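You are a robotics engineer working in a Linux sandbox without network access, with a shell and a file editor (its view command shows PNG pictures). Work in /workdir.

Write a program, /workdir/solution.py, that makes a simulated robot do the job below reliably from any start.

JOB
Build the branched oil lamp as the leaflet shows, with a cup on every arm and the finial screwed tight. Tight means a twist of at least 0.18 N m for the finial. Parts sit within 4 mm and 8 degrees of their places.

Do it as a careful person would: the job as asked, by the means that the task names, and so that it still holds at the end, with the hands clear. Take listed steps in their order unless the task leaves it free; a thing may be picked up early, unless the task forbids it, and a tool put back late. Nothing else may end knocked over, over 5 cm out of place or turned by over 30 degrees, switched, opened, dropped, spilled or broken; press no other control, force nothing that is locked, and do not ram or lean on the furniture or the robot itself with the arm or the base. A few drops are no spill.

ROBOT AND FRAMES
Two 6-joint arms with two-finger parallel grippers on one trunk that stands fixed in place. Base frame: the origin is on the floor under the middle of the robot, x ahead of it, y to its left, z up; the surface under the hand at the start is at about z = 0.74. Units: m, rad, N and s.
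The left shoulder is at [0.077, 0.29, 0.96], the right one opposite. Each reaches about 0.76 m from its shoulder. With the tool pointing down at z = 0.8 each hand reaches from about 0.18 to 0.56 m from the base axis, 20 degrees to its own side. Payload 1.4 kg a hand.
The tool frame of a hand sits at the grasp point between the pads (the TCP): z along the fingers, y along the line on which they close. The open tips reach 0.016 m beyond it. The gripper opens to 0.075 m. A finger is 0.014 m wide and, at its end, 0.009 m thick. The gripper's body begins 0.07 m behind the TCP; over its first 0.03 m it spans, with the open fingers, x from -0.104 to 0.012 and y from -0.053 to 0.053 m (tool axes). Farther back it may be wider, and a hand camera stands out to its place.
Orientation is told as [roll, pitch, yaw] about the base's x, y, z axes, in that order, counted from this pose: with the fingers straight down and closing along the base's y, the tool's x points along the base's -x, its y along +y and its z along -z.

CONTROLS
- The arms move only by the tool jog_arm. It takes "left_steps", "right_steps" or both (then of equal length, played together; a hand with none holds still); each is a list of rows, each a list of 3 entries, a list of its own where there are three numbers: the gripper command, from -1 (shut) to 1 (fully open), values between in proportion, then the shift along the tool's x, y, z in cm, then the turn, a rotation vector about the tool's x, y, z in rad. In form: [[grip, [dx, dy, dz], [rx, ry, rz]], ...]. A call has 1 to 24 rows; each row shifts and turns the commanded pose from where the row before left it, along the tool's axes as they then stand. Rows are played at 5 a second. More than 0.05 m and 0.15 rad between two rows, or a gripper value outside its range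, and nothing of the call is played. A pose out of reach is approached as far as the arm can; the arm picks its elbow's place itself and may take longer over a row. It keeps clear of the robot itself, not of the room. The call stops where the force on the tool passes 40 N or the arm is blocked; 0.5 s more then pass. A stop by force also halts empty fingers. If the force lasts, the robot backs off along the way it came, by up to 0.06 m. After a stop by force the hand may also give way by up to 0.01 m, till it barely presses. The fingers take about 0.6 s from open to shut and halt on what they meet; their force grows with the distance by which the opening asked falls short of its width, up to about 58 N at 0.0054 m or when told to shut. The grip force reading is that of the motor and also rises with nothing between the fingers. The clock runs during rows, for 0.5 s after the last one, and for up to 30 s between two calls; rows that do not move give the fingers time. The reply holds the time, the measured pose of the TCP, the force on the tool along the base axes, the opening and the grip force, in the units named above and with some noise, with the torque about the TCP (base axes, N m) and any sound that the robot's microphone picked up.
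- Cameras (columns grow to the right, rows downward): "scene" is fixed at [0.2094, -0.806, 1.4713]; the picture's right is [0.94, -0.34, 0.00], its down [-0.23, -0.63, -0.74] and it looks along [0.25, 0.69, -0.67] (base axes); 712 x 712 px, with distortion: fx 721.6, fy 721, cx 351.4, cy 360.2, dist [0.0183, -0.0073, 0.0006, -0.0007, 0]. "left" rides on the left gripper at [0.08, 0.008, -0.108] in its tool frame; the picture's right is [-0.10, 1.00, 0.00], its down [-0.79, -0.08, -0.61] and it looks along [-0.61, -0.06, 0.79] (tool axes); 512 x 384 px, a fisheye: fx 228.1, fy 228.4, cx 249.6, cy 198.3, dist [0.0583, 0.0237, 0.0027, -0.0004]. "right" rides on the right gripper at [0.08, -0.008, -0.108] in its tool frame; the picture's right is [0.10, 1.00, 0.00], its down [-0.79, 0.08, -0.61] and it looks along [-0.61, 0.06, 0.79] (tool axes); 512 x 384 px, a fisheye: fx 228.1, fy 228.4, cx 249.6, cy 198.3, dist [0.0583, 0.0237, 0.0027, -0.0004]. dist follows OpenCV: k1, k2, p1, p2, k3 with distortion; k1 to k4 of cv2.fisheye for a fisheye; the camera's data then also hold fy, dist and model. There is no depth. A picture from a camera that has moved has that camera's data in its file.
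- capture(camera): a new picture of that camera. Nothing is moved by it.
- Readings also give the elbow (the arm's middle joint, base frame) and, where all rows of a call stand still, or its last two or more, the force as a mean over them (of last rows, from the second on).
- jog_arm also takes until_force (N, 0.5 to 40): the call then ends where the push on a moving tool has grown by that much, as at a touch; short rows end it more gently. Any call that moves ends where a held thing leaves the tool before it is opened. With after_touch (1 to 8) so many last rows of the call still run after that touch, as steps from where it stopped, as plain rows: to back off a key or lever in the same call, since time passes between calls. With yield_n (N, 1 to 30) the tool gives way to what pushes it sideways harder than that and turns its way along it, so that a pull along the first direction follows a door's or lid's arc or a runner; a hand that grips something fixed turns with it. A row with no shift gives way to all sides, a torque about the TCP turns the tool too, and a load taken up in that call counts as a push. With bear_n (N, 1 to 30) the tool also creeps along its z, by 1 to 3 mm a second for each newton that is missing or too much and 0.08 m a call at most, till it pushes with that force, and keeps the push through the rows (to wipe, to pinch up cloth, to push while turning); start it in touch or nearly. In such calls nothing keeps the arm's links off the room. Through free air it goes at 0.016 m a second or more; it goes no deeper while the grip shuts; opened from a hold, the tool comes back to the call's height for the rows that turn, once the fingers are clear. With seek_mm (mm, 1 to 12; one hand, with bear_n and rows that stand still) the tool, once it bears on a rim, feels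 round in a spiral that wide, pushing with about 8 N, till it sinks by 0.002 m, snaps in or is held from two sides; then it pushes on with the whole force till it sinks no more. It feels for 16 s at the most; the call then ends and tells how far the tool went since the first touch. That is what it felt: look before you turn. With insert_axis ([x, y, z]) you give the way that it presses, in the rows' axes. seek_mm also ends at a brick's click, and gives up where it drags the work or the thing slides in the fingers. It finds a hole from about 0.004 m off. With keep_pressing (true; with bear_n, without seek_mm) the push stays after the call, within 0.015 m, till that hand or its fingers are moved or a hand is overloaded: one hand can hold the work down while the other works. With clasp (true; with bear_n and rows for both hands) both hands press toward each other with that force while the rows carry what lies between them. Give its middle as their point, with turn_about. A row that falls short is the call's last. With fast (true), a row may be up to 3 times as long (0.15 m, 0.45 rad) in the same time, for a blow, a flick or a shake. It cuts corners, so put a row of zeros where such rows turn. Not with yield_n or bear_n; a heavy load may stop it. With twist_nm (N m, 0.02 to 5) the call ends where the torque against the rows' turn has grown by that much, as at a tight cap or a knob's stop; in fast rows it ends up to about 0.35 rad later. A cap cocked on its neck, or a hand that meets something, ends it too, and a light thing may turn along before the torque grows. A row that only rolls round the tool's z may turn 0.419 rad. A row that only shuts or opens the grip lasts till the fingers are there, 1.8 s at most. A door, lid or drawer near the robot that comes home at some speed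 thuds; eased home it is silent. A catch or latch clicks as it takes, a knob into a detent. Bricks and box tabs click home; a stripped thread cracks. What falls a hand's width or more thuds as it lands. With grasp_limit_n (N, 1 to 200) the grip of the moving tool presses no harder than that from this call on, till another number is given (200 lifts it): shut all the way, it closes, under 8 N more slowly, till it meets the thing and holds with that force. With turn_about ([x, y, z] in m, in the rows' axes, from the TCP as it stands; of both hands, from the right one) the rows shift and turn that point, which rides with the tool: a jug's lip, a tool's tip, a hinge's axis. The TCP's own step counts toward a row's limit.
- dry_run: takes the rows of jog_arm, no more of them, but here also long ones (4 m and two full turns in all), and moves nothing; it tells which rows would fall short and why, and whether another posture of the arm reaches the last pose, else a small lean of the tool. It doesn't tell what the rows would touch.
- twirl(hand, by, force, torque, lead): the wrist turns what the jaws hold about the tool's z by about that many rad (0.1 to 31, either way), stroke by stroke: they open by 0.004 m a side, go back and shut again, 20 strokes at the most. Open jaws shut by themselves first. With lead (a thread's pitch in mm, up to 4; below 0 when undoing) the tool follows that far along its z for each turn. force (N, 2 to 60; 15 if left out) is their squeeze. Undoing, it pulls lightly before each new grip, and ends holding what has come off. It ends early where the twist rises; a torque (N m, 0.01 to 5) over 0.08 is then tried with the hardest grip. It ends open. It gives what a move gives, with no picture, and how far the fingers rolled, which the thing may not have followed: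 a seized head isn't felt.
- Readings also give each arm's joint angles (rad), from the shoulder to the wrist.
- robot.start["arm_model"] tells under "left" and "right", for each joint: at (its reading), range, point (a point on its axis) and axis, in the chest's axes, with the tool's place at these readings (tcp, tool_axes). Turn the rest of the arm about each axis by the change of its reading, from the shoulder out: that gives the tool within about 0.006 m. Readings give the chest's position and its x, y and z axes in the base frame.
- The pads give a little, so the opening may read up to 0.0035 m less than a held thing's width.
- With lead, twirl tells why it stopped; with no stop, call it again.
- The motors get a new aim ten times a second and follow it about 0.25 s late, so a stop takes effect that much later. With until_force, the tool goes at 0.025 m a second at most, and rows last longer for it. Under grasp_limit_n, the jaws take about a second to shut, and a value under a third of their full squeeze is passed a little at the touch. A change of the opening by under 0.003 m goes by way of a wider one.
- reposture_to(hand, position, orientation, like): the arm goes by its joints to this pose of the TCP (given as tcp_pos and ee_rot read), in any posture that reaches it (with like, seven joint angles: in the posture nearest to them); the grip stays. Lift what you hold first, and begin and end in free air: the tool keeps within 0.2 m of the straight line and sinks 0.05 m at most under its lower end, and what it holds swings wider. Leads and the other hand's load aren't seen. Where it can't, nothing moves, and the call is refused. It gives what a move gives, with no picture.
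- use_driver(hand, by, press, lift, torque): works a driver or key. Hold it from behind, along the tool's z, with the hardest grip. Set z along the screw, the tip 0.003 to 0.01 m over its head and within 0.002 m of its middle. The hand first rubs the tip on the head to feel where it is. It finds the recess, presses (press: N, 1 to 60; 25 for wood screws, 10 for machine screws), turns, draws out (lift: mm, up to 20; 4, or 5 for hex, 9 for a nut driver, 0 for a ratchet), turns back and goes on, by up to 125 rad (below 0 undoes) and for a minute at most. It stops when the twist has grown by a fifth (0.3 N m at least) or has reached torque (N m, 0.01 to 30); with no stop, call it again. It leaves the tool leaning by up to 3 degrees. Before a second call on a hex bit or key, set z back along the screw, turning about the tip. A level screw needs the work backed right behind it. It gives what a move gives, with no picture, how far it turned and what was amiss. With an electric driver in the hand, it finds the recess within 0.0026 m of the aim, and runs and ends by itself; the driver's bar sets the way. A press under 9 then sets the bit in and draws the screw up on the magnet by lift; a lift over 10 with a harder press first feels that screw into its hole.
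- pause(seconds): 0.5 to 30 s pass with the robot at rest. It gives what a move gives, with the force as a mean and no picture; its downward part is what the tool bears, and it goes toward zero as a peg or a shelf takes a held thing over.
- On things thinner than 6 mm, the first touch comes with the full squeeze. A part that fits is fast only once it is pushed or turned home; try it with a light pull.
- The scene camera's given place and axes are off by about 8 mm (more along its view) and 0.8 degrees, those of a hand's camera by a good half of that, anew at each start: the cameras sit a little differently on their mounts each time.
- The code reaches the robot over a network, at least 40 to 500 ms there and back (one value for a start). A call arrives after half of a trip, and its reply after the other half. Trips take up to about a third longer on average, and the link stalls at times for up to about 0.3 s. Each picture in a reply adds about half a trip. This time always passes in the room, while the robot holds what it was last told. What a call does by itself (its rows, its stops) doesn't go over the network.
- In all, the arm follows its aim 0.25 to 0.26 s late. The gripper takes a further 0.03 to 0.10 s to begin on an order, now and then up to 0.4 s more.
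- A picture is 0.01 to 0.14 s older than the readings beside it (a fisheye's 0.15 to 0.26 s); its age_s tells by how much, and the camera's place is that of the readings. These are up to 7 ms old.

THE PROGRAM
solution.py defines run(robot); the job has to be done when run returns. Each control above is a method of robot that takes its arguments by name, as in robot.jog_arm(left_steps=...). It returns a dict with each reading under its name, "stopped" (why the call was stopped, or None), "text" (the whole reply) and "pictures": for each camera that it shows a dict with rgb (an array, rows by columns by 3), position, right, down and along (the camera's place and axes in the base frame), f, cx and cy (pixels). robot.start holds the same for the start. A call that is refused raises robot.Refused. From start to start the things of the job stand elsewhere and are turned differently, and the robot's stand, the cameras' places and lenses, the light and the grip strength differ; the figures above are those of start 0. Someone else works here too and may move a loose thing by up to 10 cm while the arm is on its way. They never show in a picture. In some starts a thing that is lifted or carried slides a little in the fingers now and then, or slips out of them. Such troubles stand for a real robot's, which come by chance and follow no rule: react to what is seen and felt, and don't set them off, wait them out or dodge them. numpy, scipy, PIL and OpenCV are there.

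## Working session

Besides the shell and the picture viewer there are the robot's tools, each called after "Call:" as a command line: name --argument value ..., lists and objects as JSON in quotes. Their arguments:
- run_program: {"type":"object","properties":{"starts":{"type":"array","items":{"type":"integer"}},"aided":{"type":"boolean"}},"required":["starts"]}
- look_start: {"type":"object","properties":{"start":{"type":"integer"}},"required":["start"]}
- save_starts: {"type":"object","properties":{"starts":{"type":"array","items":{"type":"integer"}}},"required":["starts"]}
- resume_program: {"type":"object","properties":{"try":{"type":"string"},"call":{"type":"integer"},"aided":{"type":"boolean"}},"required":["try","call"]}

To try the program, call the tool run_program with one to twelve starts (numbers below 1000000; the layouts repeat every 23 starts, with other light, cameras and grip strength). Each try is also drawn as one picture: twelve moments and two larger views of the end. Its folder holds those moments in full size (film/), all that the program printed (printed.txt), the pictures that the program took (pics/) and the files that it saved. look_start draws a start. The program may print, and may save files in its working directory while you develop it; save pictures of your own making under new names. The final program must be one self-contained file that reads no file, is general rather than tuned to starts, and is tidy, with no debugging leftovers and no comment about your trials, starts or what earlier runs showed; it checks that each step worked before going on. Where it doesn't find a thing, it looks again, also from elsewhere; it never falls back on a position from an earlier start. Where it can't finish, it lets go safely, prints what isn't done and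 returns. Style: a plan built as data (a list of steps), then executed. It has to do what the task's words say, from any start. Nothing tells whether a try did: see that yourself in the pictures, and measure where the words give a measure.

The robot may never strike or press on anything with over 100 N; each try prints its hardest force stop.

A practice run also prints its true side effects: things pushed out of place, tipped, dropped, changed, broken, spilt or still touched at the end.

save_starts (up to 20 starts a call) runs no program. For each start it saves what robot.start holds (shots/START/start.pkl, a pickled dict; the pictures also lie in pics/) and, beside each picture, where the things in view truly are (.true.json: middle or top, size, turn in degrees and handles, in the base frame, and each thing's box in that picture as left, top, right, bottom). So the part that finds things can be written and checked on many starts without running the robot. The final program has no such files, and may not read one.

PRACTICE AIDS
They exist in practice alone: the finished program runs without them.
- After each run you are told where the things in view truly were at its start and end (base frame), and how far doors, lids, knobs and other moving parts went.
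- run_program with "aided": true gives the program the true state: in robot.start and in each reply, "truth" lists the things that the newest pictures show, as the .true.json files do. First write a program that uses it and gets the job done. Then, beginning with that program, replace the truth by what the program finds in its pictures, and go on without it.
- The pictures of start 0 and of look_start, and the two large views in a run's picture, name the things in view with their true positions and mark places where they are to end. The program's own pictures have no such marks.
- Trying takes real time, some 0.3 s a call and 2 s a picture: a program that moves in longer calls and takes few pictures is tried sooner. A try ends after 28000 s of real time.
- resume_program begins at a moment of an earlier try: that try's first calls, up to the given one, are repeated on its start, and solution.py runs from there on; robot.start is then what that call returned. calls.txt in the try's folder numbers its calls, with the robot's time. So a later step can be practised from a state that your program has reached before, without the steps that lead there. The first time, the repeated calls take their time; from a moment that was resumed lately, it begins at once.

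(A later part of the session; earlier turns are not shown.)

```bash
cd /workdir; cat src/fit.py src/body.py src/hand.py src/parts.py
```

```text
# ---------------------------------------------------------------- fitting shapes to pictures

class Sighting:
    """A shape in a picture. Its pose in the camera is a chain of uncertain poses, some of them inverted."""

    def __init__(self, view, shape, chain, blockers=(), brass=True):
        self.view, self.shape, self.chain, self.blockers, self.brass = view, shape, chain, blockers, brass
        self.support, self.count = 0.0, 0

    def links(self):
        return [inv(link.at) if inverted else link.at for link, inverted in self.chain]

    def relative(self):
        T = np.eye(4)
        for link in self.links():
            T = T @ link
        return T

    def choose(self, most=400):
        """Picks the edge samples that the camera should see: outlines and sharp creases."""
        T, edges, lens = self.relative(), self.shape.edges, self.view.lens
        eye = inv(T)[:3, 3]
        facing = np.einsum('nki,ni->nk', edges[:, 2:], unit(eye - edges[:, 0]))
        rim = facing[:, 0] * facing[:, 1] < 0
        index = np.nonzero(rim | (self.shape.sharp & (facing.min(1) > 0.2)))[0]
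        index = index[sample(self.view.clear, lens.project(apply(T, edges[index, 0]))) > 0.9]
        index = index[np.linspace(0, len(index) - 1, min(len(index), most)).astype(int)]
        outward = unit(edges[index, 2] + edges[index, 3])
        keep = ~self.shape.hides(edges[index, 0] + 0.0004 * outward, eye)
        index, outward = index[keep], outward[keep]
        for shape, at in self.blockers:
            if not len(index):
                break
            back = inv(at) @ self.view.at
            keep = ~shape.hides(apply(back @ T, edges[index, 0] + 0.001 * outward), back[:3, 3], 0.0007)
            index, outward = index[keep], outward[keep]
        self.index, self.outward, self.rim = index, outward, rim[index]

    def search(self, reach):
        """Looks across each chosen edge, this many pixels each way, for the edge in the picture."""
        T, edges, lens = self.relative(), self.shape.edges[self.index], self.view.lens
        at, rates = pixel_rates(lens, apply(T, edges[:, 0]))
        along, out = (np.einsum('nij,nj->ni', rates, d @ T[:3, :3].T) for d in (edges[:, 1], self.outward))
        across = unit(along[:, ::-1] * (1, -1) + 1e-9)
        across *= np.where((across * out).sum(1) < 0, -1, 1)[:, None]
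        offsets = np.arange(-np.ceil(reach) - 2, np.ceil(reach) + 2.1, 0.5)
        line = (at[:, None] + offsets[:, None] * across[:, None]).reshape(-1, 2)
        shade = sample(self.view.shades, line).reshape(len(at), len(offsets), 4)
        offset, self.strength, self.bare = locate_edges(shade, offsets, reach, self.rim & self.brass)
        self.across, self.found = across, at + offset[:, None] * across
        self.share = np.minimum(np.linalg.norm(along, axis=1) * 0.002 / 3, 1)

    def misses(self):
        """How far (pixels) the model's edges lie from the found ones, and the rates of that for each link."""
        links, X = self.links(), self.shape.edges[self.index, 0]
        inner = []
        for link in links[::-1]:
            inner.append(X)
            X = apply(link, X)
        at, rates = pixel_rates(self.view.lens, X)
        row, J = np.einsum('ni,nij->nj', self.across, rates), []
        for (_, inverted), link, local in zip(self.chain, links, inner[::-1]):
            if inverted:
                J.append(-np.c_[row, np.cross(apply(link, local), row)])
            row = row @ link[:3, :3]
            if not inverted:
                J.append(np.c_[row, np.cross(local, row)])
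        return ((at - self.found) * self.across).sum(1), J


def locate_edges(shade, offsets, reach, outline):
    """The likeliest edge on each line of samples: its offset, its strength, and whether brass ends there."""
    rise = shade[:, 2:] - shade[:, :-2]
    offsets, n = offsets[1:-1], np.arange(len(shade))
    brass = shade[..., 3]
    bare = outline & (brass[:, len(offsets) // 2:].min(1) < 0.3) & (brass[:, :len(offsets) // 2 + 2].max(1) > 0.6)
    fading = np.sqrt(2 * np.maximum(-rise[..., 3], 0) * np.maximum(rise[..., 2] - rise[..., 1], 0))
    score = np.where(bare[:, None], fading, np.linalg.norm(rise[..., :3], axis=-1))
    peak = (score[:, 1:-1] >= score[:, :-2]) & (score[:, 1:-1] > score[:, 2:]) & (np.abs(offsets[1:-1]) <= reach)
    rank = np.sqrt(score[:, 1:-1]) * peak * np.exp(-(offsets[1:-1] / reach) ** 2)
    k = rank.argmax(1) + 1
    low, top, high = score[n, k - 1], score[n, k], score[n, k + 1]
    fraction = np.clip((low - high) / (2 * (low + high) - 4 * top - 1e-9), -0.5, 0.5)
    return offsets[k] + 0.5 * fraction, top * peak[n, k - 1], bare


def fit(sightings, reaches=(5, 3, 2)):
    """Moves all uncertain poses of the sightings till the edges agree; updates what is known of them."""
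    unknowns = list({id(link): link for s in sightings for link, _ in s.chain}.values())
    place = {id(link): slice(6 * k, 6 * k + 6) for k, link in enumerate(unknowns)}
    priors = [link.at for link in unknowns]
    for reach in reaches:
        for s in sightings:
            s.choose()
        sightings = [s for s in sightings if len(s.index)]
        for s in sightings:
            s.search(reach)
        for scale in (reach / 2, reach / 3, reach / 4):
            H, pull = np.zeros((6 * len(unknowns),) * 2), np.zeros(6 * len(unknowns))
            for link, prior in zip(unknowns, priors):
                k = place[id(link)]
                H[k, k], pull[k] = link.information, link.information @ untwist(inv(prior) @ link.at)
            for s in sightings:
                miss, rates = s.misses()
                J = np.zeros((len(miss), len(pull)))
                for (link, _), rate in zip(s.chain, rates):
                    J[:, place[id(link)]] += rate
                trust = np.clip(s.strength / np.where(s.bare, 0.12, 0.08), 0, 1) ** 2
                weight = s.share * trust / (1 + (miss / scale) ** 2) ** 2 / np.where(s.bare, 0.7, 0.8) ** 2
                H += J.T @ (J * weight[:, None])
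                pull += J.T @ (miss * weight)
                s.count, s.support = len(miss), (trust * (np.abs(miss) < 0.9)).sum() / max(len(miss), 1)
            step = -np.linalg.solve(H, pull)
            for link in unknowns:
                link.at = link.at @ twist(step[place[id(link)]])
    doubt = np.linalg.inv(H)
    for link in unknowns:
        link.information = np.linalg.inv(doubt[place[id(link)], place[id(link)]])


# ---------------------------------------------------------------- the robot's own bulk

def finger(sign):
    """One finger, from the pad's plane outward: its slim end and its broad root."""
    levels = ((16, -7, 7, 9), (0, -10, 8, 9), (-24, -32, 9, 15), (-52, -92, 10, 23), (-70, -92, 10, 24))
    rings = np.array([[(x, sign * y, z) for x in (back, front) for y in (0, thick)] for z, back, front, thick in levels])
    return [convex(rings[span].reshape(-1, 3) / 1000, 0.008) for span in (np.s_[:3], np.s_[2:])]


def bulky(shape, berth):
    """The shape, marked as one that should keep further from things than a fingertip."""
    shape.berth = berth
    return shape


FINGERS = {sign: finger(sign) for sign in (-1, 1)}
PALM = [bulky(box(*spans, 0.012), 0.002) for spans in (((-104, 12), 106, (-100, -70)), ((-78, -10), 68, (-200, -100)))]
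CAMERA = [bulky(box(*spans, 0.012), 0.002) for spans in (((-10, 88), 8, (-122, -114)), ((62, 98), 28, (-127, -92)))]
LIMBS = [(link, bulky(box(*spans, 0.02), 0.008)) for link, spans in (
    (1, (76, 76, (60, 264))), (2, ((-45, 90), 90, (-45, 90))), (2, ((90, 245), 60, (30, 90))), (3, ((-35, 95), 76, (-110, 35))))]
CORNERS = np.array([(7, 0, 16), (-7, 0, 16), (-92, 0, -52), (-104, 0, -70), (98, 0, -92)]) / 1000
TRUNK = np.vstack([box((60, 130), 860, (760, 880), 0.02).skin, box((-20, 60), 140, (900, 1400), 0.02).skin])


def gripper(side, tool, width):
    """The solids of a gripper and their poses; tool may be a stack of poses."""
    camera = tool @ shift(y=0.008 * SIGN[side])
    return ([(shape, tool @ pose(p=np.multiply.outer(sign * width / 2, EY))) for sign in (-1, 1) for shape in FINGERS[sign]]
            + [(shape, tool) for shape in PALM] + [(shape, camera) for shape in CAMERA])


def whole_arm(side, frames, width):
    return gripper(side, frames[5], width) + [(shape, frames[k]) for k, shape in LIMBS]


def skin_of(solids):
    return np.vstack([apply(at, shape.skin) for shape, at in solids] + [np.zeros((0, 3))])


class Obstacles:
    """What an arm has to keep clear of: the table, and clouds of points that each ask for an extra margin."""
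    AMPLE = 0.03

    def __init__(self, *clouds, table=True):
        self.clouds = [(cKDTree(points), extra) for points, extra in clouds if len(points)]
        self.table = table

    def __add__(self, other):
        both = Obstacles(table=self.table or other.table)
        both.clouds = self.clouds + other.clouds
        return both

    def wider(self, margin):
        wider = Obstacles(table=self.table)
        wider.clouds = [(tree, extra + margin) for tree, extra in self.clouds]
        return wider

    def room(self, solids, enough=AMPLE, least=-0.004):
        """The clearance, from the least that matters up to what is enough, for each of a stack of poses of solids."""
        room = np.full(len(solids[0][1]), enough)
        for shape, poses in sorted(solids, key=lambda solid: -solid[0].berth):
            middles = poses[:, :3, :3] @ shape.middle + poses[:, :3, 3]
            if self.table and middles[:, 2].min() - shape.radius < TABLE + enough + 2 * shape.berth:
                room = np.minimum(room, (poses[:, 2, :3] @ shape.skin.T).min(1) + poses[:, 2, 3] - TABLE
                                  + 0.0015 - 2 * shape.berth)
            for tree, extra in self.clouds:
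                extra += shape.berth
                reach = shape.radius + enough + extra
                for k in np.nonzero((tree.query(middles, distance_upper_bound=reach)[0] < reach) & (room > least))[0]:
                    if len(shape.solids) == 1:
                        near = tree.data[tree.query_ball_point(middles[k], reach)]
                        free = shape.depth((near - poses[k, :3, 3]) @ poses[k, :3, :3]).min()
                    else:
                        skin = apply(poses[k], shape.skin[::2])
                        free = tree.query(skin, distance_upper_bound=enough + extra + 0.002)[0].min() - 0.002
                    room[k] = min(room[k], free - extra)
        return room


# ---------------------------------------------------------------- moving a hand

class Trouble(Exception):
    """A step did not work out."""


class Hand:
    """One arm with its gripper and camera: its readings, its command, and its ways of moving."""
    OPEN = 0.075
    LEVER = np.array([0.4, 0.45, 0.35, 0.28, 0.2, 0.12])      # how far the hand moves for a turn of each joint
    FRICTION = np.radians([0.14, 0.45, -0.35, 0.32, 0.14, -0.17])     # how far each joint may stick off its aim
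    SHAKE = np.r_[np.linspace(2, 0.4, 14) * (-1) ** np.arange(14), 0]     # a dying shake brings the joints to their aims

    def __init__(self, robot, side):
        self.robot, self.side, self.linkage = robot, side, Linkage(side)
        self.offset, self.opening, self.guests, self.hold, self.other = np.eye(4), self.OPEN, [], None, None
        self.lens, self.view, self.rng = Lens(robot.start['pictures'][side]), None, np.random.default_rng(0)
        self.note(robot.start)
        self.command = self.reading

    def note(self, reply):
        turn = Rotation.from_euler('xyz', reply[self.side + '_ee_rot']).as_matrix()
        self.reading = pose(turn @ DOWN, reply[self.side + '_tcp_pos'])
        self.q, self.width = inverse(self.side, self.reading)[0], reply[self.side + '_width']
        self.force = np.array(reply.get(self.side + '_mean force', reply[self.side + '_contact_force']), float)

    def call(self, control, **arguments):
        reply = getattr(self.robot, control)(**arguments)
        self.note(reply)
        self.other.note(reply)
        return reply

    @property
    def tool(self):
        """Where the tool truly is."""
        return self.offset @ self.linkage.tool(self.q)

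    def joints(self, tool):
        return self.linkage.joints(inv(self.offset) @ tool)

    def rough_joints(self, tool):
        """Joint angles without the small bends, and their room: quick for many poses."""
        q, room = inverse(self.side, inv(self.offset @ self.linkage.base(self.linkage.numbers)) @ tool)
        q = q - self.linkage.numbers[:6]
        return q, np.minimum(room + 0.03, np.minimum(q - Q_LOW, Q_HIGH - q).min(-1))

    def solids(self, q=None, width=None):
        frames = [self.offset @ f for f in self.linkage.frames(self.q if q is None else q)]
        return whole_arm(self.side, frames, self.width if width is None else width)

    @property
    def place(self):
        """Where the camera truly is."""
        return self.tool @ self.linkage.mount

    @property
    def chain(self):
        return [(self.view, False)]

    def trust(self, view):
        """Corrects the hand's place by that of its newest picture."""
        self.offset = view.at @ inv(self.linkage.tool(view.q) @ self.linkage.mount)

    @property
    def load(self):
        return self.guests[0] if self.guests else None

    @property
    def grasp(self):
        """The tool's pose on what it holds."""
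        return inv(self.linkage.mount @ self.load.at)

    def bulk(self, q=None, width=None):
        """The solids of the arm and of what it holds."""
        solids, back = self.solids(q, width), inv(self.tool)
        return solids + [(thing.shape, solids[4][1] @ back @ thing.place) for load in self.guests for thing in load.family]

    def room(self, obstacles, q, enough=Obstacles.AMPLE):
        return obstacles.room(self.bulk(q), enough)

    def play(self, aims, rest=0, **options):
        """Plays commanded poses as rows; tells why they were cut short, if they were."""
        aims = list(aims) + [aims[-1] if len(aims) else self.command] * rest
        grip = float(np.clip(2 * self.opening / self.OPEN - 1, -1, 1))
        for first in range(0, len(aims), 24):
            batch = [self.command] + aims[first:first + 24]
            moves = [untwist(inv(a) @ b) for a, b in zip(batch, batch[1:])]
            rows = [[grip, (100 * m[:3]).tolist(), m[3:].tolist()] for m in moves]
            self.reply = self.call('jog_arm', **{self.side + '_steps': rows}, **options)
            stop = self.reply['stopped'] or ('out of reach' in self.reply['text'] and 'out of reach')
            self.command = self.reading if stop or 'bear_n' in options else batch[-1]
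            if stop:
                return stop
        return None

    def aims(self, corners):
        """Commanded poses along straight lines between joint angles, in steps that a row allows."""
        aims, last = [], self.command
        for a, b in zip([inverse(self.side, self.command)[0]] + list(corners), corners):
            n = 1
            while True:
                leg = forward(self.side, a + np.linspace(0, 1, n + 1)[1:, None] * (b - a))
                worst = max(max(d / 0.04, t / 0.14) for d, t in map(gap, [last] + list(leg), leg))
                if worst <= 1:
                    break
                n = max(n + 1, int(n * worst))
            aims, last = aims + list(leg), leg[-1]
        return aims

    def route(self, goal, obstacles, margin=0.012):
        """Joint angles, one after the other, that lead freely to the goal; None if there are none."""
        rng, ends = self.rng, np.array([self.q, goal])
        tools, slack = forward(self.side, ends), np.minimum(self.room(obstacles, ends) - 0.002, margin)
        away = [moved(T, d) for T in tools for d in (0.05 * EZ, 0.12 * EZ, 0.2 * EZ, -0.07 * T[:3, 2])]
        lifted, reach = inverse(self.side, np.array(away))
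        drawn = ends[rng.integers(0, 2, 90)] + rng.normal(0, 0.3, (90, 6)) * (1, 0.6, 0.6, 1, 1, 1) - (0, 0.2, 0.2, 0, 0, 0)
        nodes = np.clip(np.vstack([lifted[reach > -0.4], drawn]), Q_LOW + 0.15, Q_HIGH - 0.15)
        nodes[:, 2] = np.maximum(nodes[:, 2], 0.6)
        nodes = np.vstack([ends, nodes])
        cost = np.linalg.norm((nodes[:, None] - nodes) * self.LEVER, axis=-1) + 0.03
        checked = set()
        for attempt in range(150):
            if attempt == 1:
                cramped = 2 + np.nonzero(self.room(obstacles, nodes[2:], margin) < margin)[0]
                cost[cramped], cost[:, cramped] = 0, 0
            before, path = dijkstra(cost, indices=0, return_predecessors=True)[1], [1]
            while path[0] > 0:
                path.insert(0, before[path[0]])
            if path[0] < 0:
                return None
            for a, b in zip(path, path[1:]):
                if (a, b) not in checked:
                    s = steps(cost[a, b], 0.012)
                    q = nodes[a] + s[:, None] * (nodes[b] - nodes[a])
                    need = (slack + 0.2 * np.linalg.norm((q[:, None] - ends) * self.LEVER, axis=-1) - 0.003).min(1)
                    if (self.room(obstacles, q, margin) < np.minimum(need, margin)).any():
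                        cost[a, b] = cost[b, a] = 0
                        break
                    checked.add((a, b))
            else:
                return nodes[path[1:]]
        return None

    def follow(self, tools, shake=False, **options):
        """Leads the tool along true poses, making up for the joints' friction."""
        path, room = self.joints(np.array(tools))
        if room.min() < -0.25:
            return 'out of reach'
        corners, way = [], np.zeros(6)
        for last, q in zip([self.q] + list(path), path):
            way = np.clip(way + (q - last) / 0.002, -1, 1)
            corners.append(q + np.abs(self.FRICTION) * way)
        if shake:
            corners[-1:] = path[-1] + np.outer(self.SHAKE, self.FRICTION)
        return self.play(self.aims(corners), 1, **options)

    def glide(self, tool, pace=0.015, **options):
        """Moves the tool straight to a true pose."""
        start = self.tool
        distance, angle = gap(start, tool)
        n = max(pieces(distance, pace), pieces(angle, 0.1))
        return self.follow([between(start, tool, s) for s in np.arange(1, n + 1) / n], **options)

    def settle(self, tool, within=0.0012, tries=3):
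        """Glides through free air to a pose, and corrects till the readings agree."""
        for _ in range(tries):
            if self.glide(tool, shake=True):
                raise Trouble(f'the {self.side} hand was held up')
            distance, angle = gap(self.tool, tool)
            self.command = between(self.command, self.reading, 0.6 if distance < 0.002 else 1)
            if distance < within and angle < 10 * within:
                break

    def travel(self, goal, obstacles):
        """Goes through free air to these joint angles; tells whether it got there."""
        for _ in range(3):
            route = self.route(goal, obstacles)
            if route is None:
                return False
            corners = [q for q in route for _ in range(2)] + list(goal + np.outer(self.SHAKE, self.FRICTION))
            stop = self.play(self.aims(corners), 1)
            self.offset, self.command = np.eye(4), self.reading
            if not stop:
                return True
        return False

    def grip(self, opening, **options):
        self.opening = min(opening, self.OPEN)
        return self.play([], 2, **options)


# ---------------------------------------------------------------- the parts (mm; each stands on its origin)

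SOCKET = 21.0


def arm_bends(reach):
    return np.array([(0, 6.7), (0.326 * reach, 17.3), (0.62 * reach, 7), (reach - 5.5, 7), (reach - 1.6, 8.6),
                     (reach, 12.5), (reach, 21.5)])


def lamp_arm(reach):
    """An arm; its origin is where the block sits on the hub, and x points to the cup."""
    bends, shape = arm_bends(reach), box(7, 7, (-15.7, 0)) + box(11.2, 11.2, (0, 15.1))
    for a, b in zip(bends, bends[1:]):
        shape += tube(a, b, 3.45)
    seat = turned([(0, 21), (5, 21), (9.4, 22.7), (9.4, 24.5), (2.8, 24.5), (2.8, 32), (0, 32)])
    return (shape + seat.placed(shift(x=reach / 1000))).tidied()


def hub(lobes):
    turns = [pose(spin(2, 2 * np.pi * k / lobes)) for k in range(lobes)]
    lobe = [(26.2, -11.1), (28.2, -10.3), (29.1, -8.2), (29.1, 8.2), (28.2, 10.3), (26.2, 11.1), (11.1, 11.1)]
    corners = np.vstack([lobe[:7 if lobes == 4 else 6] @ T[:2, :2].T for T in turns])
    body = sum((box(58, 22, (0, 18)).placed(T) for T in turns[:lobes // 2]), Shape()).tidied()
    holes = sum((square_hole(SOCKET, 7.7, 18).placed(T) for T in turns), square_hole(0, 8.9, 18))
    return Shape(body.solids, body.skin, prism_edges(corners, 0, 17.7)) + holes


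def rod(side=8.0, taper=195.6, neck=201.8, top=217.6):
    square = np.array([(-1, -1), (1, -1), (1, 1), (-1, 1)]) / 2
    cone = np.vstack([np.c_[square * side, [taper] * 4], np.c_[square * 5.8, [neck] * 4]]) / 1000
    thread = turned([(0, neck), (3.7, neck), (3.7, top - 1.2), (2.7, top), (0, top)])
    return (box(side, side, (23, taper)) + convex(cone) + thread).tidied()


SHAPES = {
    'foot': turned([(0, 0), (73, 0), (73, 7.5), (45, 15), (14, 24), (0, 24)], 0.006),
    'rod': rod(),
    'dish': turned([(0, 0), (47, 0), (58, 6.5), (61.5, 11), (60, 11), (47, 3), (12, 3), (12, 22), (6, 22), (6, 18)], 0.005),
    'short baluster': turned([(0, 0), (12, 0), (12.4, 3.3), (16.7, 9), (17.9, 15), (17, 20), (11.9, 27), (12.3, 30),
                              (6.1, 30), (6.1, 26)]),
    'tall baluster': turned([(0, 0), (12.4, 0), (12.4, 2.7), (9.4, 9), (9.2, 17.5), (13.2, 26), (13.4, 33.3), (9.4, 41.8),
                             (9.2, 51.3), (12.2, 56.4), (12.5, 60), (6.1, 60), (6.1, 56)]),
    'cross hub': hub(4),
    'straight hub': hub(2),
    'long arm': lamp_arm(85),
    'short arm': lamp_arm(48.6),
    'cup': turned([(0, 0), (9.5, 0), (9.2, 1.8), (7.2, 4.5), (7.6, 8.9), (15.4, 12.3), (19.4, 18.2), (20.5, 26.5),
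                   (19.6, 27.8), (18, 22), (8, 13), (0, 12)]),
    'bowl': turned([(0, 0), (12.3, 0), (12.3, 2.3), (9.3, 8), (9.7, 15.7), (22.1, 23), (25.8, 28.1), (26.6, 36.8),
                    (25.4, 36.8), (20, 26), (9.5, 24), (9.5, 36.6), (6.2, 36.6), (6.2, 33)]),
    'finial': turned([(0, 0), (13.4, 0), (13.8, 11.8), (8.7, 16.4), (8.3, 18.1), (11.1, 24.2), (7.6, 33.4), (1.3, 45), (0, 45)]),
}
COUNTS = {kind: {'long arm': 4, 'short arm': 2, 'cup': 6}.get(kind, 1) for kind in SHAPES if kind != 'rod'}
```

```bash
cd /workdir; cat src/eyes.py src/grasp.py src/bench.py
```

```text
# ---------------------------------------------------------------- looking

SURVEY = np.radians([[52, -3, 99, 60, 109, 72], [-3, 8, 101, 50, 109, 82], [-20, 10, 95, 56, 103, 105],
                     [28, 9, 88, 57, 85, -11], [24, 7, 92, 51, 69, -79], [10, -9, 112, 37, 60, -103],
                     [-18, 1, 110, 47, 61, -103], [-26, 10, 115, 36, 101, -106], [-53, -3, 116, 64, 73, -59],
                     [-46, 7, 112, 37, 67, -87], [-28, -5, 112, 53, 59, -44], [-36, 8, 119, 29, 71, -28]])
PARKED = np.radians([-50, -10, 100, 65, 90, 0])


class Eyes:
    """Takes pictures with the hands' cameras and tells where they were taken from."""

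    def __init__(self, robot, hands):
        self.robot, self.hands, self.map = robot, hands, None

    def capture(self, hand):
        picture = self.robot.capture(camera=hand.side)['pictures'][hand.side]
        view = View(picture, hand.lens, hand.place, hand.side)
        view.q, hand.view = hand.q, view
        own = hand.solids()
        covered = np.zeros(view.hidden.shape, np.uint8)
        for shape, at in own[:6] + own[8:] + hand.other.solids():
            X = apply(inv(view.at) @ at, shape.skin)
            X = X[X[:, 2] > 0.15 * np.linalg.norm(X, axis=1)]
            if len(X) > 2:
                cv2.fillConvexPoly(covered, cv2.convexHull(view.lens.project(X).round().astype(np.int32)), 1)
        view.hidden = cv2.dilate(covered, np.ones((7, 7), np.uint8)) > 0
        return view

    def chart(self, views):
        """Makes the table's map from first pictures, and learns from them how the arms truly stand."""
        placed = [max(views[:4], key=lambda v: v.table().sum())]
        self.map = TableMap(placed)
        for lap in range(4):
            before = len(placed)
            for view in views + views:
                if view not in placed and self.map.locate(view, wide=True):
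                    self.map.add(view)
                    placed.append(view)
            if len(placed) < 4 or (lap > 1 and len(placed) == before):
                break
            self.map.adjust(placed)
            for hand in self.hands:
                hand.linkage.sightings = [v for v in placed if v.side == hand.side]
            calibrate([hand.linkage for hand in self.hands if hand.linkage.sightings])
            placed = [v for hand in self.hands for v in hand.linkage.believable()]
            self.map = TableMap(placed)
            for hand in self.hands:
                for view in views:
                    if view.side == hand.side and view not in placed:
                        view.at = hand.linkage.tool(view.q) @ hand.linkage.mount
        if any(len(hand.linkage.sightings) < 5 for hand in self.hands):
            raise Trouble('the pictures of the table do not fit together')
        for view in placed:
            view.information = spread(0.4, 0.08)
        for hand in self.hands:
            hand.linkage.sightings = []
        return placed

    def look(self, hand):
        """A new picture; where the table tells its place, the hand's place is corrected too."""
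        view = self.capture(hand)
        view.information = spread(1.5, 0.3)
        if self.map.locate(view):
            hand.trust(view)
        return view

    def viewpoint(self, hand, target, obstacles, blockers, distance, liking, radius=0.03):
        """Joint angles from which the hand's camera sees the target freely, from a direction that is liked."""
        rng, n = hand.rng, 6000
        q = rng.uniform(Q_LOW + 0.15, Q_HIGH - 0.15, (n, 6))
        q[:, :3], q[:, 3] = (0, 0, 1.5), rng.uniform(-1.0, 2.1, n)
        heading = np.arctan2(*(target - shoulder(hand.side))[1::-1])
        q[:, 0] = -SIGN[hand.side] * heading + rng.uniform(-0.6, 0.6, n)
        cameras = forward(hand.side, q) @ hand.linkage.mount
        span = distance * (1 + 0.9 * rng.random(n) ** 2)
        rim = np.minimum(radius / span * 228, 70)
        pixels = np.c_[rng.uniform(150, 350, n), rng.uniform(12 + rim, 160 - rim)]
        toward = -np.einsum('nij,nj->ni', cameras[:, :3, :3], hand.lens.rays(pixels))
        cameras[:, :3, 3] = target + span[:, None] * toward
        q, reach = hand.linkage.joints(cameras @ inv(hand.linkage.mount))
        cost = np.log(span / distance) - liking(toward) + 0.5 * np.linalg.norm((q - hand.q) * hand.LEVER, axis=1)
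        order = np.nonzero((reach > 0.12) & (cameras[:, 2, 3] > TABLE + 0.035))[0]
        probes = target + np.vstack([np.zeros(3), 0.3 * radius * np.eye(3), -0.3 * radius * np.eye(3)[:2]])
        for k in order[np.argsort(cost[order])][:250]:
            if any(shape.hides(apply(inv(at), probes), apply(inv(at), cameras[k, :3, 3])).any() for shape, at in blockers):
                continue
            if hand.room(obstacles, q[k:k + 1], enough=0.016)[0] >= 0.016:
                yield q[k]


# ---------------------------------------------------------------- ways to hold the parts

def pinch(centre, axis, width, about=None, firm=True):
    """A line (mm) along which the fingers can close on a part, and an axis about which that line may be turned.

    A firm pinch holds the part well enough to mount it."""
    return np.array(centre) / 1000, unit(axis), width / 1000, about, firm


def arm_pinches(reach):
    pinches, bends = [pinch((0, 0, z), EY, 11.2) for z in (9, 10, 11, 12)], np.insert(arm_bends(reach), 1, 0, 1)
    for a, b in zip(bends[:3], bends[1:]):
        for s in (0.35, 0.5, 0.65):
            pinches.append(pinch(a + s * (b - a), EY, 6.9, unit(b - a), False))
    return pinches + [pinch((reach - 2, 0, 17.8), EZ, 28.3, firm=False), pinch((0, 0, -0.3), EZ, 30.8, firm=False),
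                      pinch((0, 0, -9), EX, 7, firm=False), pinch((reach, 0, 23.5), EX, 18.8, firm=False)] * 2


PINCHES = {
    'foot': [pinch((0, 0, z), axis, 8) for z in (50, 65, 80, 110, 165, 185) for axis in (EX, EY)],
    'dish': [pinch((0, 0, 16), EY, 24, EZ)],
    'short baluster': [pinch((0, 0, 15), EY, 35.8, EZ), pinch((0, 0, 15), EZ, 30, firm=False)],
    'tall baluster': [pinch((0, 0, 30), EY, 26.8, EZ), pinch((0, 0, 58), EY, 24.8, EZ), pinch((0, 0, 30), EZ, 60, firm=False)],
    'cross hub': [pinch((0, 0, 10), axis, 58.2) for axis in (EX, EY)] * 2
    + [pinch(21 * side, EZ, 18, firm=False) for side in (EX, EY, -EX, -EY)],
    'straight hub': [pinch((0, 0, 10), EY, 22.2), pinch((0, 0, 10), EX, 58.2)] * 2
    + [pinch((x, 0, 9), EY, 22.2, firm=False) for x in (-19, 19)],
    'long arm': arm_pinches(85),
    'short arm': arm_pinches(48.6),
    'cup': [pinch((0, 0, 24), EY, 40.6, EZ)] * 3 + [pinch((0, 0, 1), EY, 19, EZ, False)],
    'bowl': [pinch((0, 0, 33), EY, 53, EZ)] * 3 + [pinch((0, 0, 2), EY, 24.6, EZ, False)],
    'finial': [pinch((0, 0, 7), EY, 27.4, EZ)] * 3 + [pinch((0, 0, 24.2), EY, 22.2, EZ, False)],
}


class Grasps:
    """A stack of tool poses on a part, in the part's axes.

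    Each has the part's width there, how wide the fingers come, how far beyond the TCP they pinch, a cost,
    and whether it is firm."""

    def __init__(self, tools, width, opening, depth, cost, firm):
        self.tools, self.width, self.opening, self.depth, self.cost, self.firm = tools, width, opening, depth, cost, firm

    def __len__(self):
        return len(self.width)

    def __getitem__(self, index):
        return Grasps(*(np.asarray(column)[index] for column in vars(self).values()))

    def repeated(self, count):
        return self[None][np.zeros(count, int)]

    @property
    def pinch(self):
        """The point of the part between the pads."""
        return self.tools[..., :3, 3] + self.tools[..., :3, 2] * np.asarray(self.depth)[..., None]

    def pivoted(self, angle):
        """The grasps after the tool has turned about the line along which the fingers close."""
        R = self.tools[..., :3, :3] @ spin(1, angle)
        tools = pose(R, self.pinch - R[..., 2] * np.asarray(self.depth)[..., None])
        return Grasps(tools, self.width, self.opening, self.depth, self.cost, self.firm)

    @classmethod
    def drawn(cls, kind, rng, firm, place=None, count=40000):
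        """Grasps at random on the firm pinches of a part, or on all; given its place, such as clear the table."""
        pinches, columns = [p for p in PINCHES[kind] if p[4] or not firm], []
        n, up = count // len(pinches), EZ if place is None else place[2, :3]
        for centre, axis, width, about, _ in pinches:
            y = np.outer(rng.choice((-1, 1), 5 * n), axis)
            if about is not None:
                y = Rotation.from_rotvec(np.outer(rng.uniform(0, 2 * np.pi, 5 * n), about)).apply(y)
            y = y[np.argsort(np.abs(y @ up))[:n]]
            z = unit(np.cross(y, rng.normal(size=(n, 3)) + 1.2 * np.cross(y, up)))
            if kind == 'finial' and firm:
                z = np.tile(-EZ, (n, 1))
            x, depth, spare = np.cross(y, z), rng.uniform(-0.004, 0.012, n), rng.choice((0.006, 0.01, 0.016), n)
            if place is not None:
                above = apply(place, centre)[2] - TABLE - 0.007 * np.abs(x @ up) - ((width + spare) / 2 + 0.009) * np.abs(y @ up)
                depth = np.maximum(depth, 0.016 - (above - rng.uniform(0.0007, 0.003, n)) / np.maximum(-z @ up, 1e-3))
            cost = 5000 * (depth - 0.002) ** 2 + 0.003 / spare + 0.6 * firm * np.arccos(np.clip(-z[:, 2], -1, 1)) ** 2
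            tools = pose(np.stack([x, y, z], -1), centre - depth[:, None] * z)
            columns.append((tools, np.full(n, width), np.minimum(width + spare, Hand.OPEN), depth, cost, np.full(n, firm)))
        grasps = cls(*map(np.concatenate, zip(*columns)))
        return grasps[grasps.depth < 0.0135]

    def as_held(self, hand):
        """This grasp, as it has turned out in the hand."""
        return Grasps(hand.grasp, self.width, self.opening, apply(inv(hand.grasp), self.pinch)[2], 0.0, self.firm)


def drawn_back(tool, distance):
    return tool @ shift(z=-distance)


# ---------------------------------------------------------------- what is known of the table

UNSEEN = np.vstack([box((250, 650), (-300, 200), (950, 958), 0.02).skin, box((200, 700), 1600, (810, 815), 0.03).skin,
                    box((0, 400), 1600, (0, 5), 0.03).placed(pose(spin(1, -1.08), (0.64, 0, 0.76))).skin])
SPOTS = np.array([(x, y, TABLE) for x in (0.36, 0.6) for y in (-0.45, -0.15, 0.15, 0.45)])
WIDE = (8, 5, 3, 2)


def borne_out(sightings):
    """The share of a fitted thing's edges that the pictures show; a half where too little of it can be seen."""
    return (sum(s.support * s.count for s in sightings) + 6) / (sum(s.count for s in sightings) + 12)


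class Bench:
    """The hands, the things on the table, and what stands in the way."""
    LOW, HIGH = np.array([0.12, -0.8, TABLE - 0.0325]), np.array([0.8, 0.8, TABLE + 0.07])

    def __init__(self, robot):
        self.hands = [Hand(robot, side) for side in SIDES]
        self.hands[0].other, self.hands[1].other = self.hands[::-1]
        self.eyes, self.things, self.rng = Eyes(robot, self.hands), [], np.random.default_rng(0)
        self.fixed, self.lamp, self.last_seen = Obstacles((UNSEEN, 0)), None, []

    def loose(self, kind=None):
        """The parts that are not on the lamp."""
        return [thing for thing in self.things if thing not in self.lamp.family and kind in (None, thing.kind)]

    def missing(self):
        return {kind: count - sum(thing.kind == kind for thing in self.things) for kind, count in COUNTS.items()}

    def solids(self, without=()):
        return [thing.solid for thing in self.things if thing not in without]

    def obstacles(self, without=()):
        return self.fixed + Obstacles((skin_of(self.solids(without)), 0), (TRUNK, 0.015))

    def around(self, hand):
        """All that a hand has to keep clear of."""
        return self.obstacles(hand.guests) + Obstacles((skin_of(hand.other.solids()), 0.015))

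    def go(self, hand, tool):
        """Brings a hand to a pose through free air; the other hand makes way if it has to."""
        q = hand.joints(tool)[0]
        crowded = Obstacles((skin_of(hand.other.solids()), 0), table=False).room(hand.solids(q[None]))[0] < 0.025
        if crowded and not hand.other.load or not hand.travel(q, self.around(hand)):
            self.park(hand.other)
            if not hand.travel(q, self.around(hand)):
                raise Trouble(f'the {hand.side} hand finds no way')

    def park(self, hand):
        if np.abs(hand.q - PARKED).max() > 0.1:
            hand.travel(PARKED, self.around(hand))

    def watch(self, hand, target, liking, distance=0.13, radius=0.03, avoid=Obstacles()):
        """A picture of a point from a direction that is liked; none if the hand finds no place for it."""
        obstacles = self.around(hand) + avoid
        blockers = [(shape, at) for shape, at in self.solids() + hand.other.solids() + self.clutter.rack
                    if shape.depth(apply(inv(at), target)) > 0.012]
        for q, _ in zip(self.eyes.viewpoint(hand, target, obstacles, blockers, distance, liking, radius), range(3)):
            if hand.travel(q, obstacles):
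                return [self.eyes.look(hand)]
        return []

    def look_round(self, target, bearings, rise, distance, radius):
        """Pictures of a point by the nearer hand, from several bearings about its own."""
        hand = min(self.hands, key=lambda hand: np.linalg.norm(shoulder(hand.side) - target))
        toward, views = unit((shoulder(hand.side) - target) * (1, 1, 0)), []
        self.park(hand.other)
        for bearing in bearings:
            liked = unit(spin(2, bearing) @ toward + rise * EZ)
            views += self.watch(hand, target, lambda directions: 6 * directions @ liked, distance, radius)
        return views

    def survey(self):
        """Looks all over the table, and finds the parts."""
        views = []
        for hand in self.hands:
            self.park(hand.other)
            views += [self.eyes.capture(hand) for q in SURVEY if hand.travel(q, self.around(hand))]
        self.park(self.hands[-1])
        views = self.eyes.chart(views)
        self.clutter = Clutter(views)
        self.search(views, self.LOW, self.HIGH)

    def search(self, views, low, high):
        """Finds missing parts in a box of space."""
        for thing in Search(views, self.solids(), self.clutter).run(low, high, self.missing()):
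            self.clutter.erase(*thing.solid)
            if thing.kind == 'foot':
                if self.lamp is None:
                    self.lamp = thing
                    Thing('rod', thing.at).put(thing, thing.at, spread(0.2, 0.1))
                self.lamp.at = pose(self.lamp.at[:3, :3], np.r_[thing.at[:2, 3], TABLE])
                self.things += self.lamp.family
                self.align_lamp()
            else:
                self.things.append(thing)
        self.clutter.update()
        self.fixed = Obstacles((self.clutter.points, 0.002))

    def find_missing(self):
        """Looks for missing parts where they were last seen, and then all over the table."""
        near = self.last_seen or [SPOTS.mean(0)]
        for spot in self.last_seen + sorted(SPOTS, key=lambda spot: np.linalg.norm(spot - near, axis=1).min()):
            if any(self.missing().values()):
                views = self.look_round(spot, (-1.3, -0.5, 0.0, 0.5, 1.3), 1.2, 0.22, 0.1)
                reach = np.array([0.19, 0.19, 1.0])
                self.search(views, np.maximum(spot - reach, self.LOW), np.minimum(spot + reach, self.HIGH))
        self.last_seen = []

    def lose(self, thing):
        """Gives up the belief of where a thing is. The lamp keeps its parts, to be found again as a whole."""
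        self.last_seen.append(np.r_[thing.middle[:2], TABLE])
        self.things = [other for other in self.things if other not in thing.family]
        thing.put(None, thing.place, thing.doubt)

    def align_lamp(self):
        """Looks at the lamp from three sides to learn which way the faces of its rod stand."""
        foot, family, tries = self.lamp, self.lamp.family, []
        views = self.look_round(apply(foot.at, 0.16 * EZ), (-0.6, 0.0, 0.6), 0.4, 0.11, 0.03)
        start = [thing.at for thing in family]
        for yaw in np.radians(np.arange(0, 90 if len(family) < 6 else 360, 15)):
            for thing, at in zip(family, start):
                thing.at, thing.information = at, thing.doubt
            foot.at, foot.information = start[0] @ pose(spin(2, yaw)), spread((3, 3, 0.2), (0.1, 0.1, 10))
            sightings = [s for thing in family if thing.kind == 'rod' or thing.kind in HUBS
                         for s in sightings_of(thing, views, self.solids([thing]))]
            fit(sightings, WIDE)
            tries.append((sum(s.support for s in sightings), foot.at))
        for thing, at in zip(family, start):
            thing.at = at
        foot.at = max(tries, key=lambda entry: entry[0])[1]

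    def refit(self, things, views, reaches=(5, 3, 2)):
        """Fits things to new pictures; gives each thing's sightings."""
        seen = {}
        for thing in things:
            for link, _ in thing.chain:
                link.information = getattr(link, 'doubt', link.information)
            others = self.solids([thing])
            seen[thing] = [Sighting(view, thing.shape, [(view, True)] + thing.chain,
                                    in_the_way(others, view, thing.middle, thing.shape.radius), thing.kind != 'rod')
                           for view in views]
        fit([s for sightings in seen.values() for s in sightings], reaches)
        for hand in self.hands:
            if hand.view in views and (hand.view.q == hand.q).all():
                hand.trust(hand.view)
        return seen

    def confirm(self, thing, views):
        """Fits a thing to new pictures, from more first guesses if it seems to have shifted; tells whether it is there."""
        start, tries = thing.at, []
        doubt = np.linalg.cholesky(np.linalg.inv(thing.doubt))
        for attempt in range(16):
            thing.at = start @ twist(doubt @ self.rng.normal(0, 2.0 if attempt else 0, 6))
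            sightings = sightings_of(thing, views, self.solids([thing]), fixed=True)
            thing.information = thing.doubt
            fit(sightings, WIDE)
            tries.append((borne_out(sightings) + 0.1 * (attempt == 0), thing.at))
            if tries[0][0] > 0.7:
                break
        thing.at = max(tries, key=lambda entry: entry[0])[1]
        return borne_out(self.refit([thing], views, (3, 2))[thing]) > 0.4

    def gone(self, view):
        """The things on the table that a picture should show, and does not."""
        brass, eye = widened(view.evidence, 2), view.at[:3, 3]
        screens = self.clutter.rack + [self.clutter.top] + [thing.solid for thing in self.things if thing.kind == 'rod']
        for thing in self.things:
            if thing.host is None and np.linalg.norm(thing.middle - eye) < 0.35:
                points = apply(thing.place, thing.shape.probes[0])
                shown = view.sample(view.clear, points) > 0.9
                for shape, at in screens:
                    shown &= ~shape.hides(apply(inv(at), points), apply(inv(at), eye))
                if shown.sum() > 40 and view.sample(brass, points[shown]).mean() < -0.3:
                    yield thing
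```

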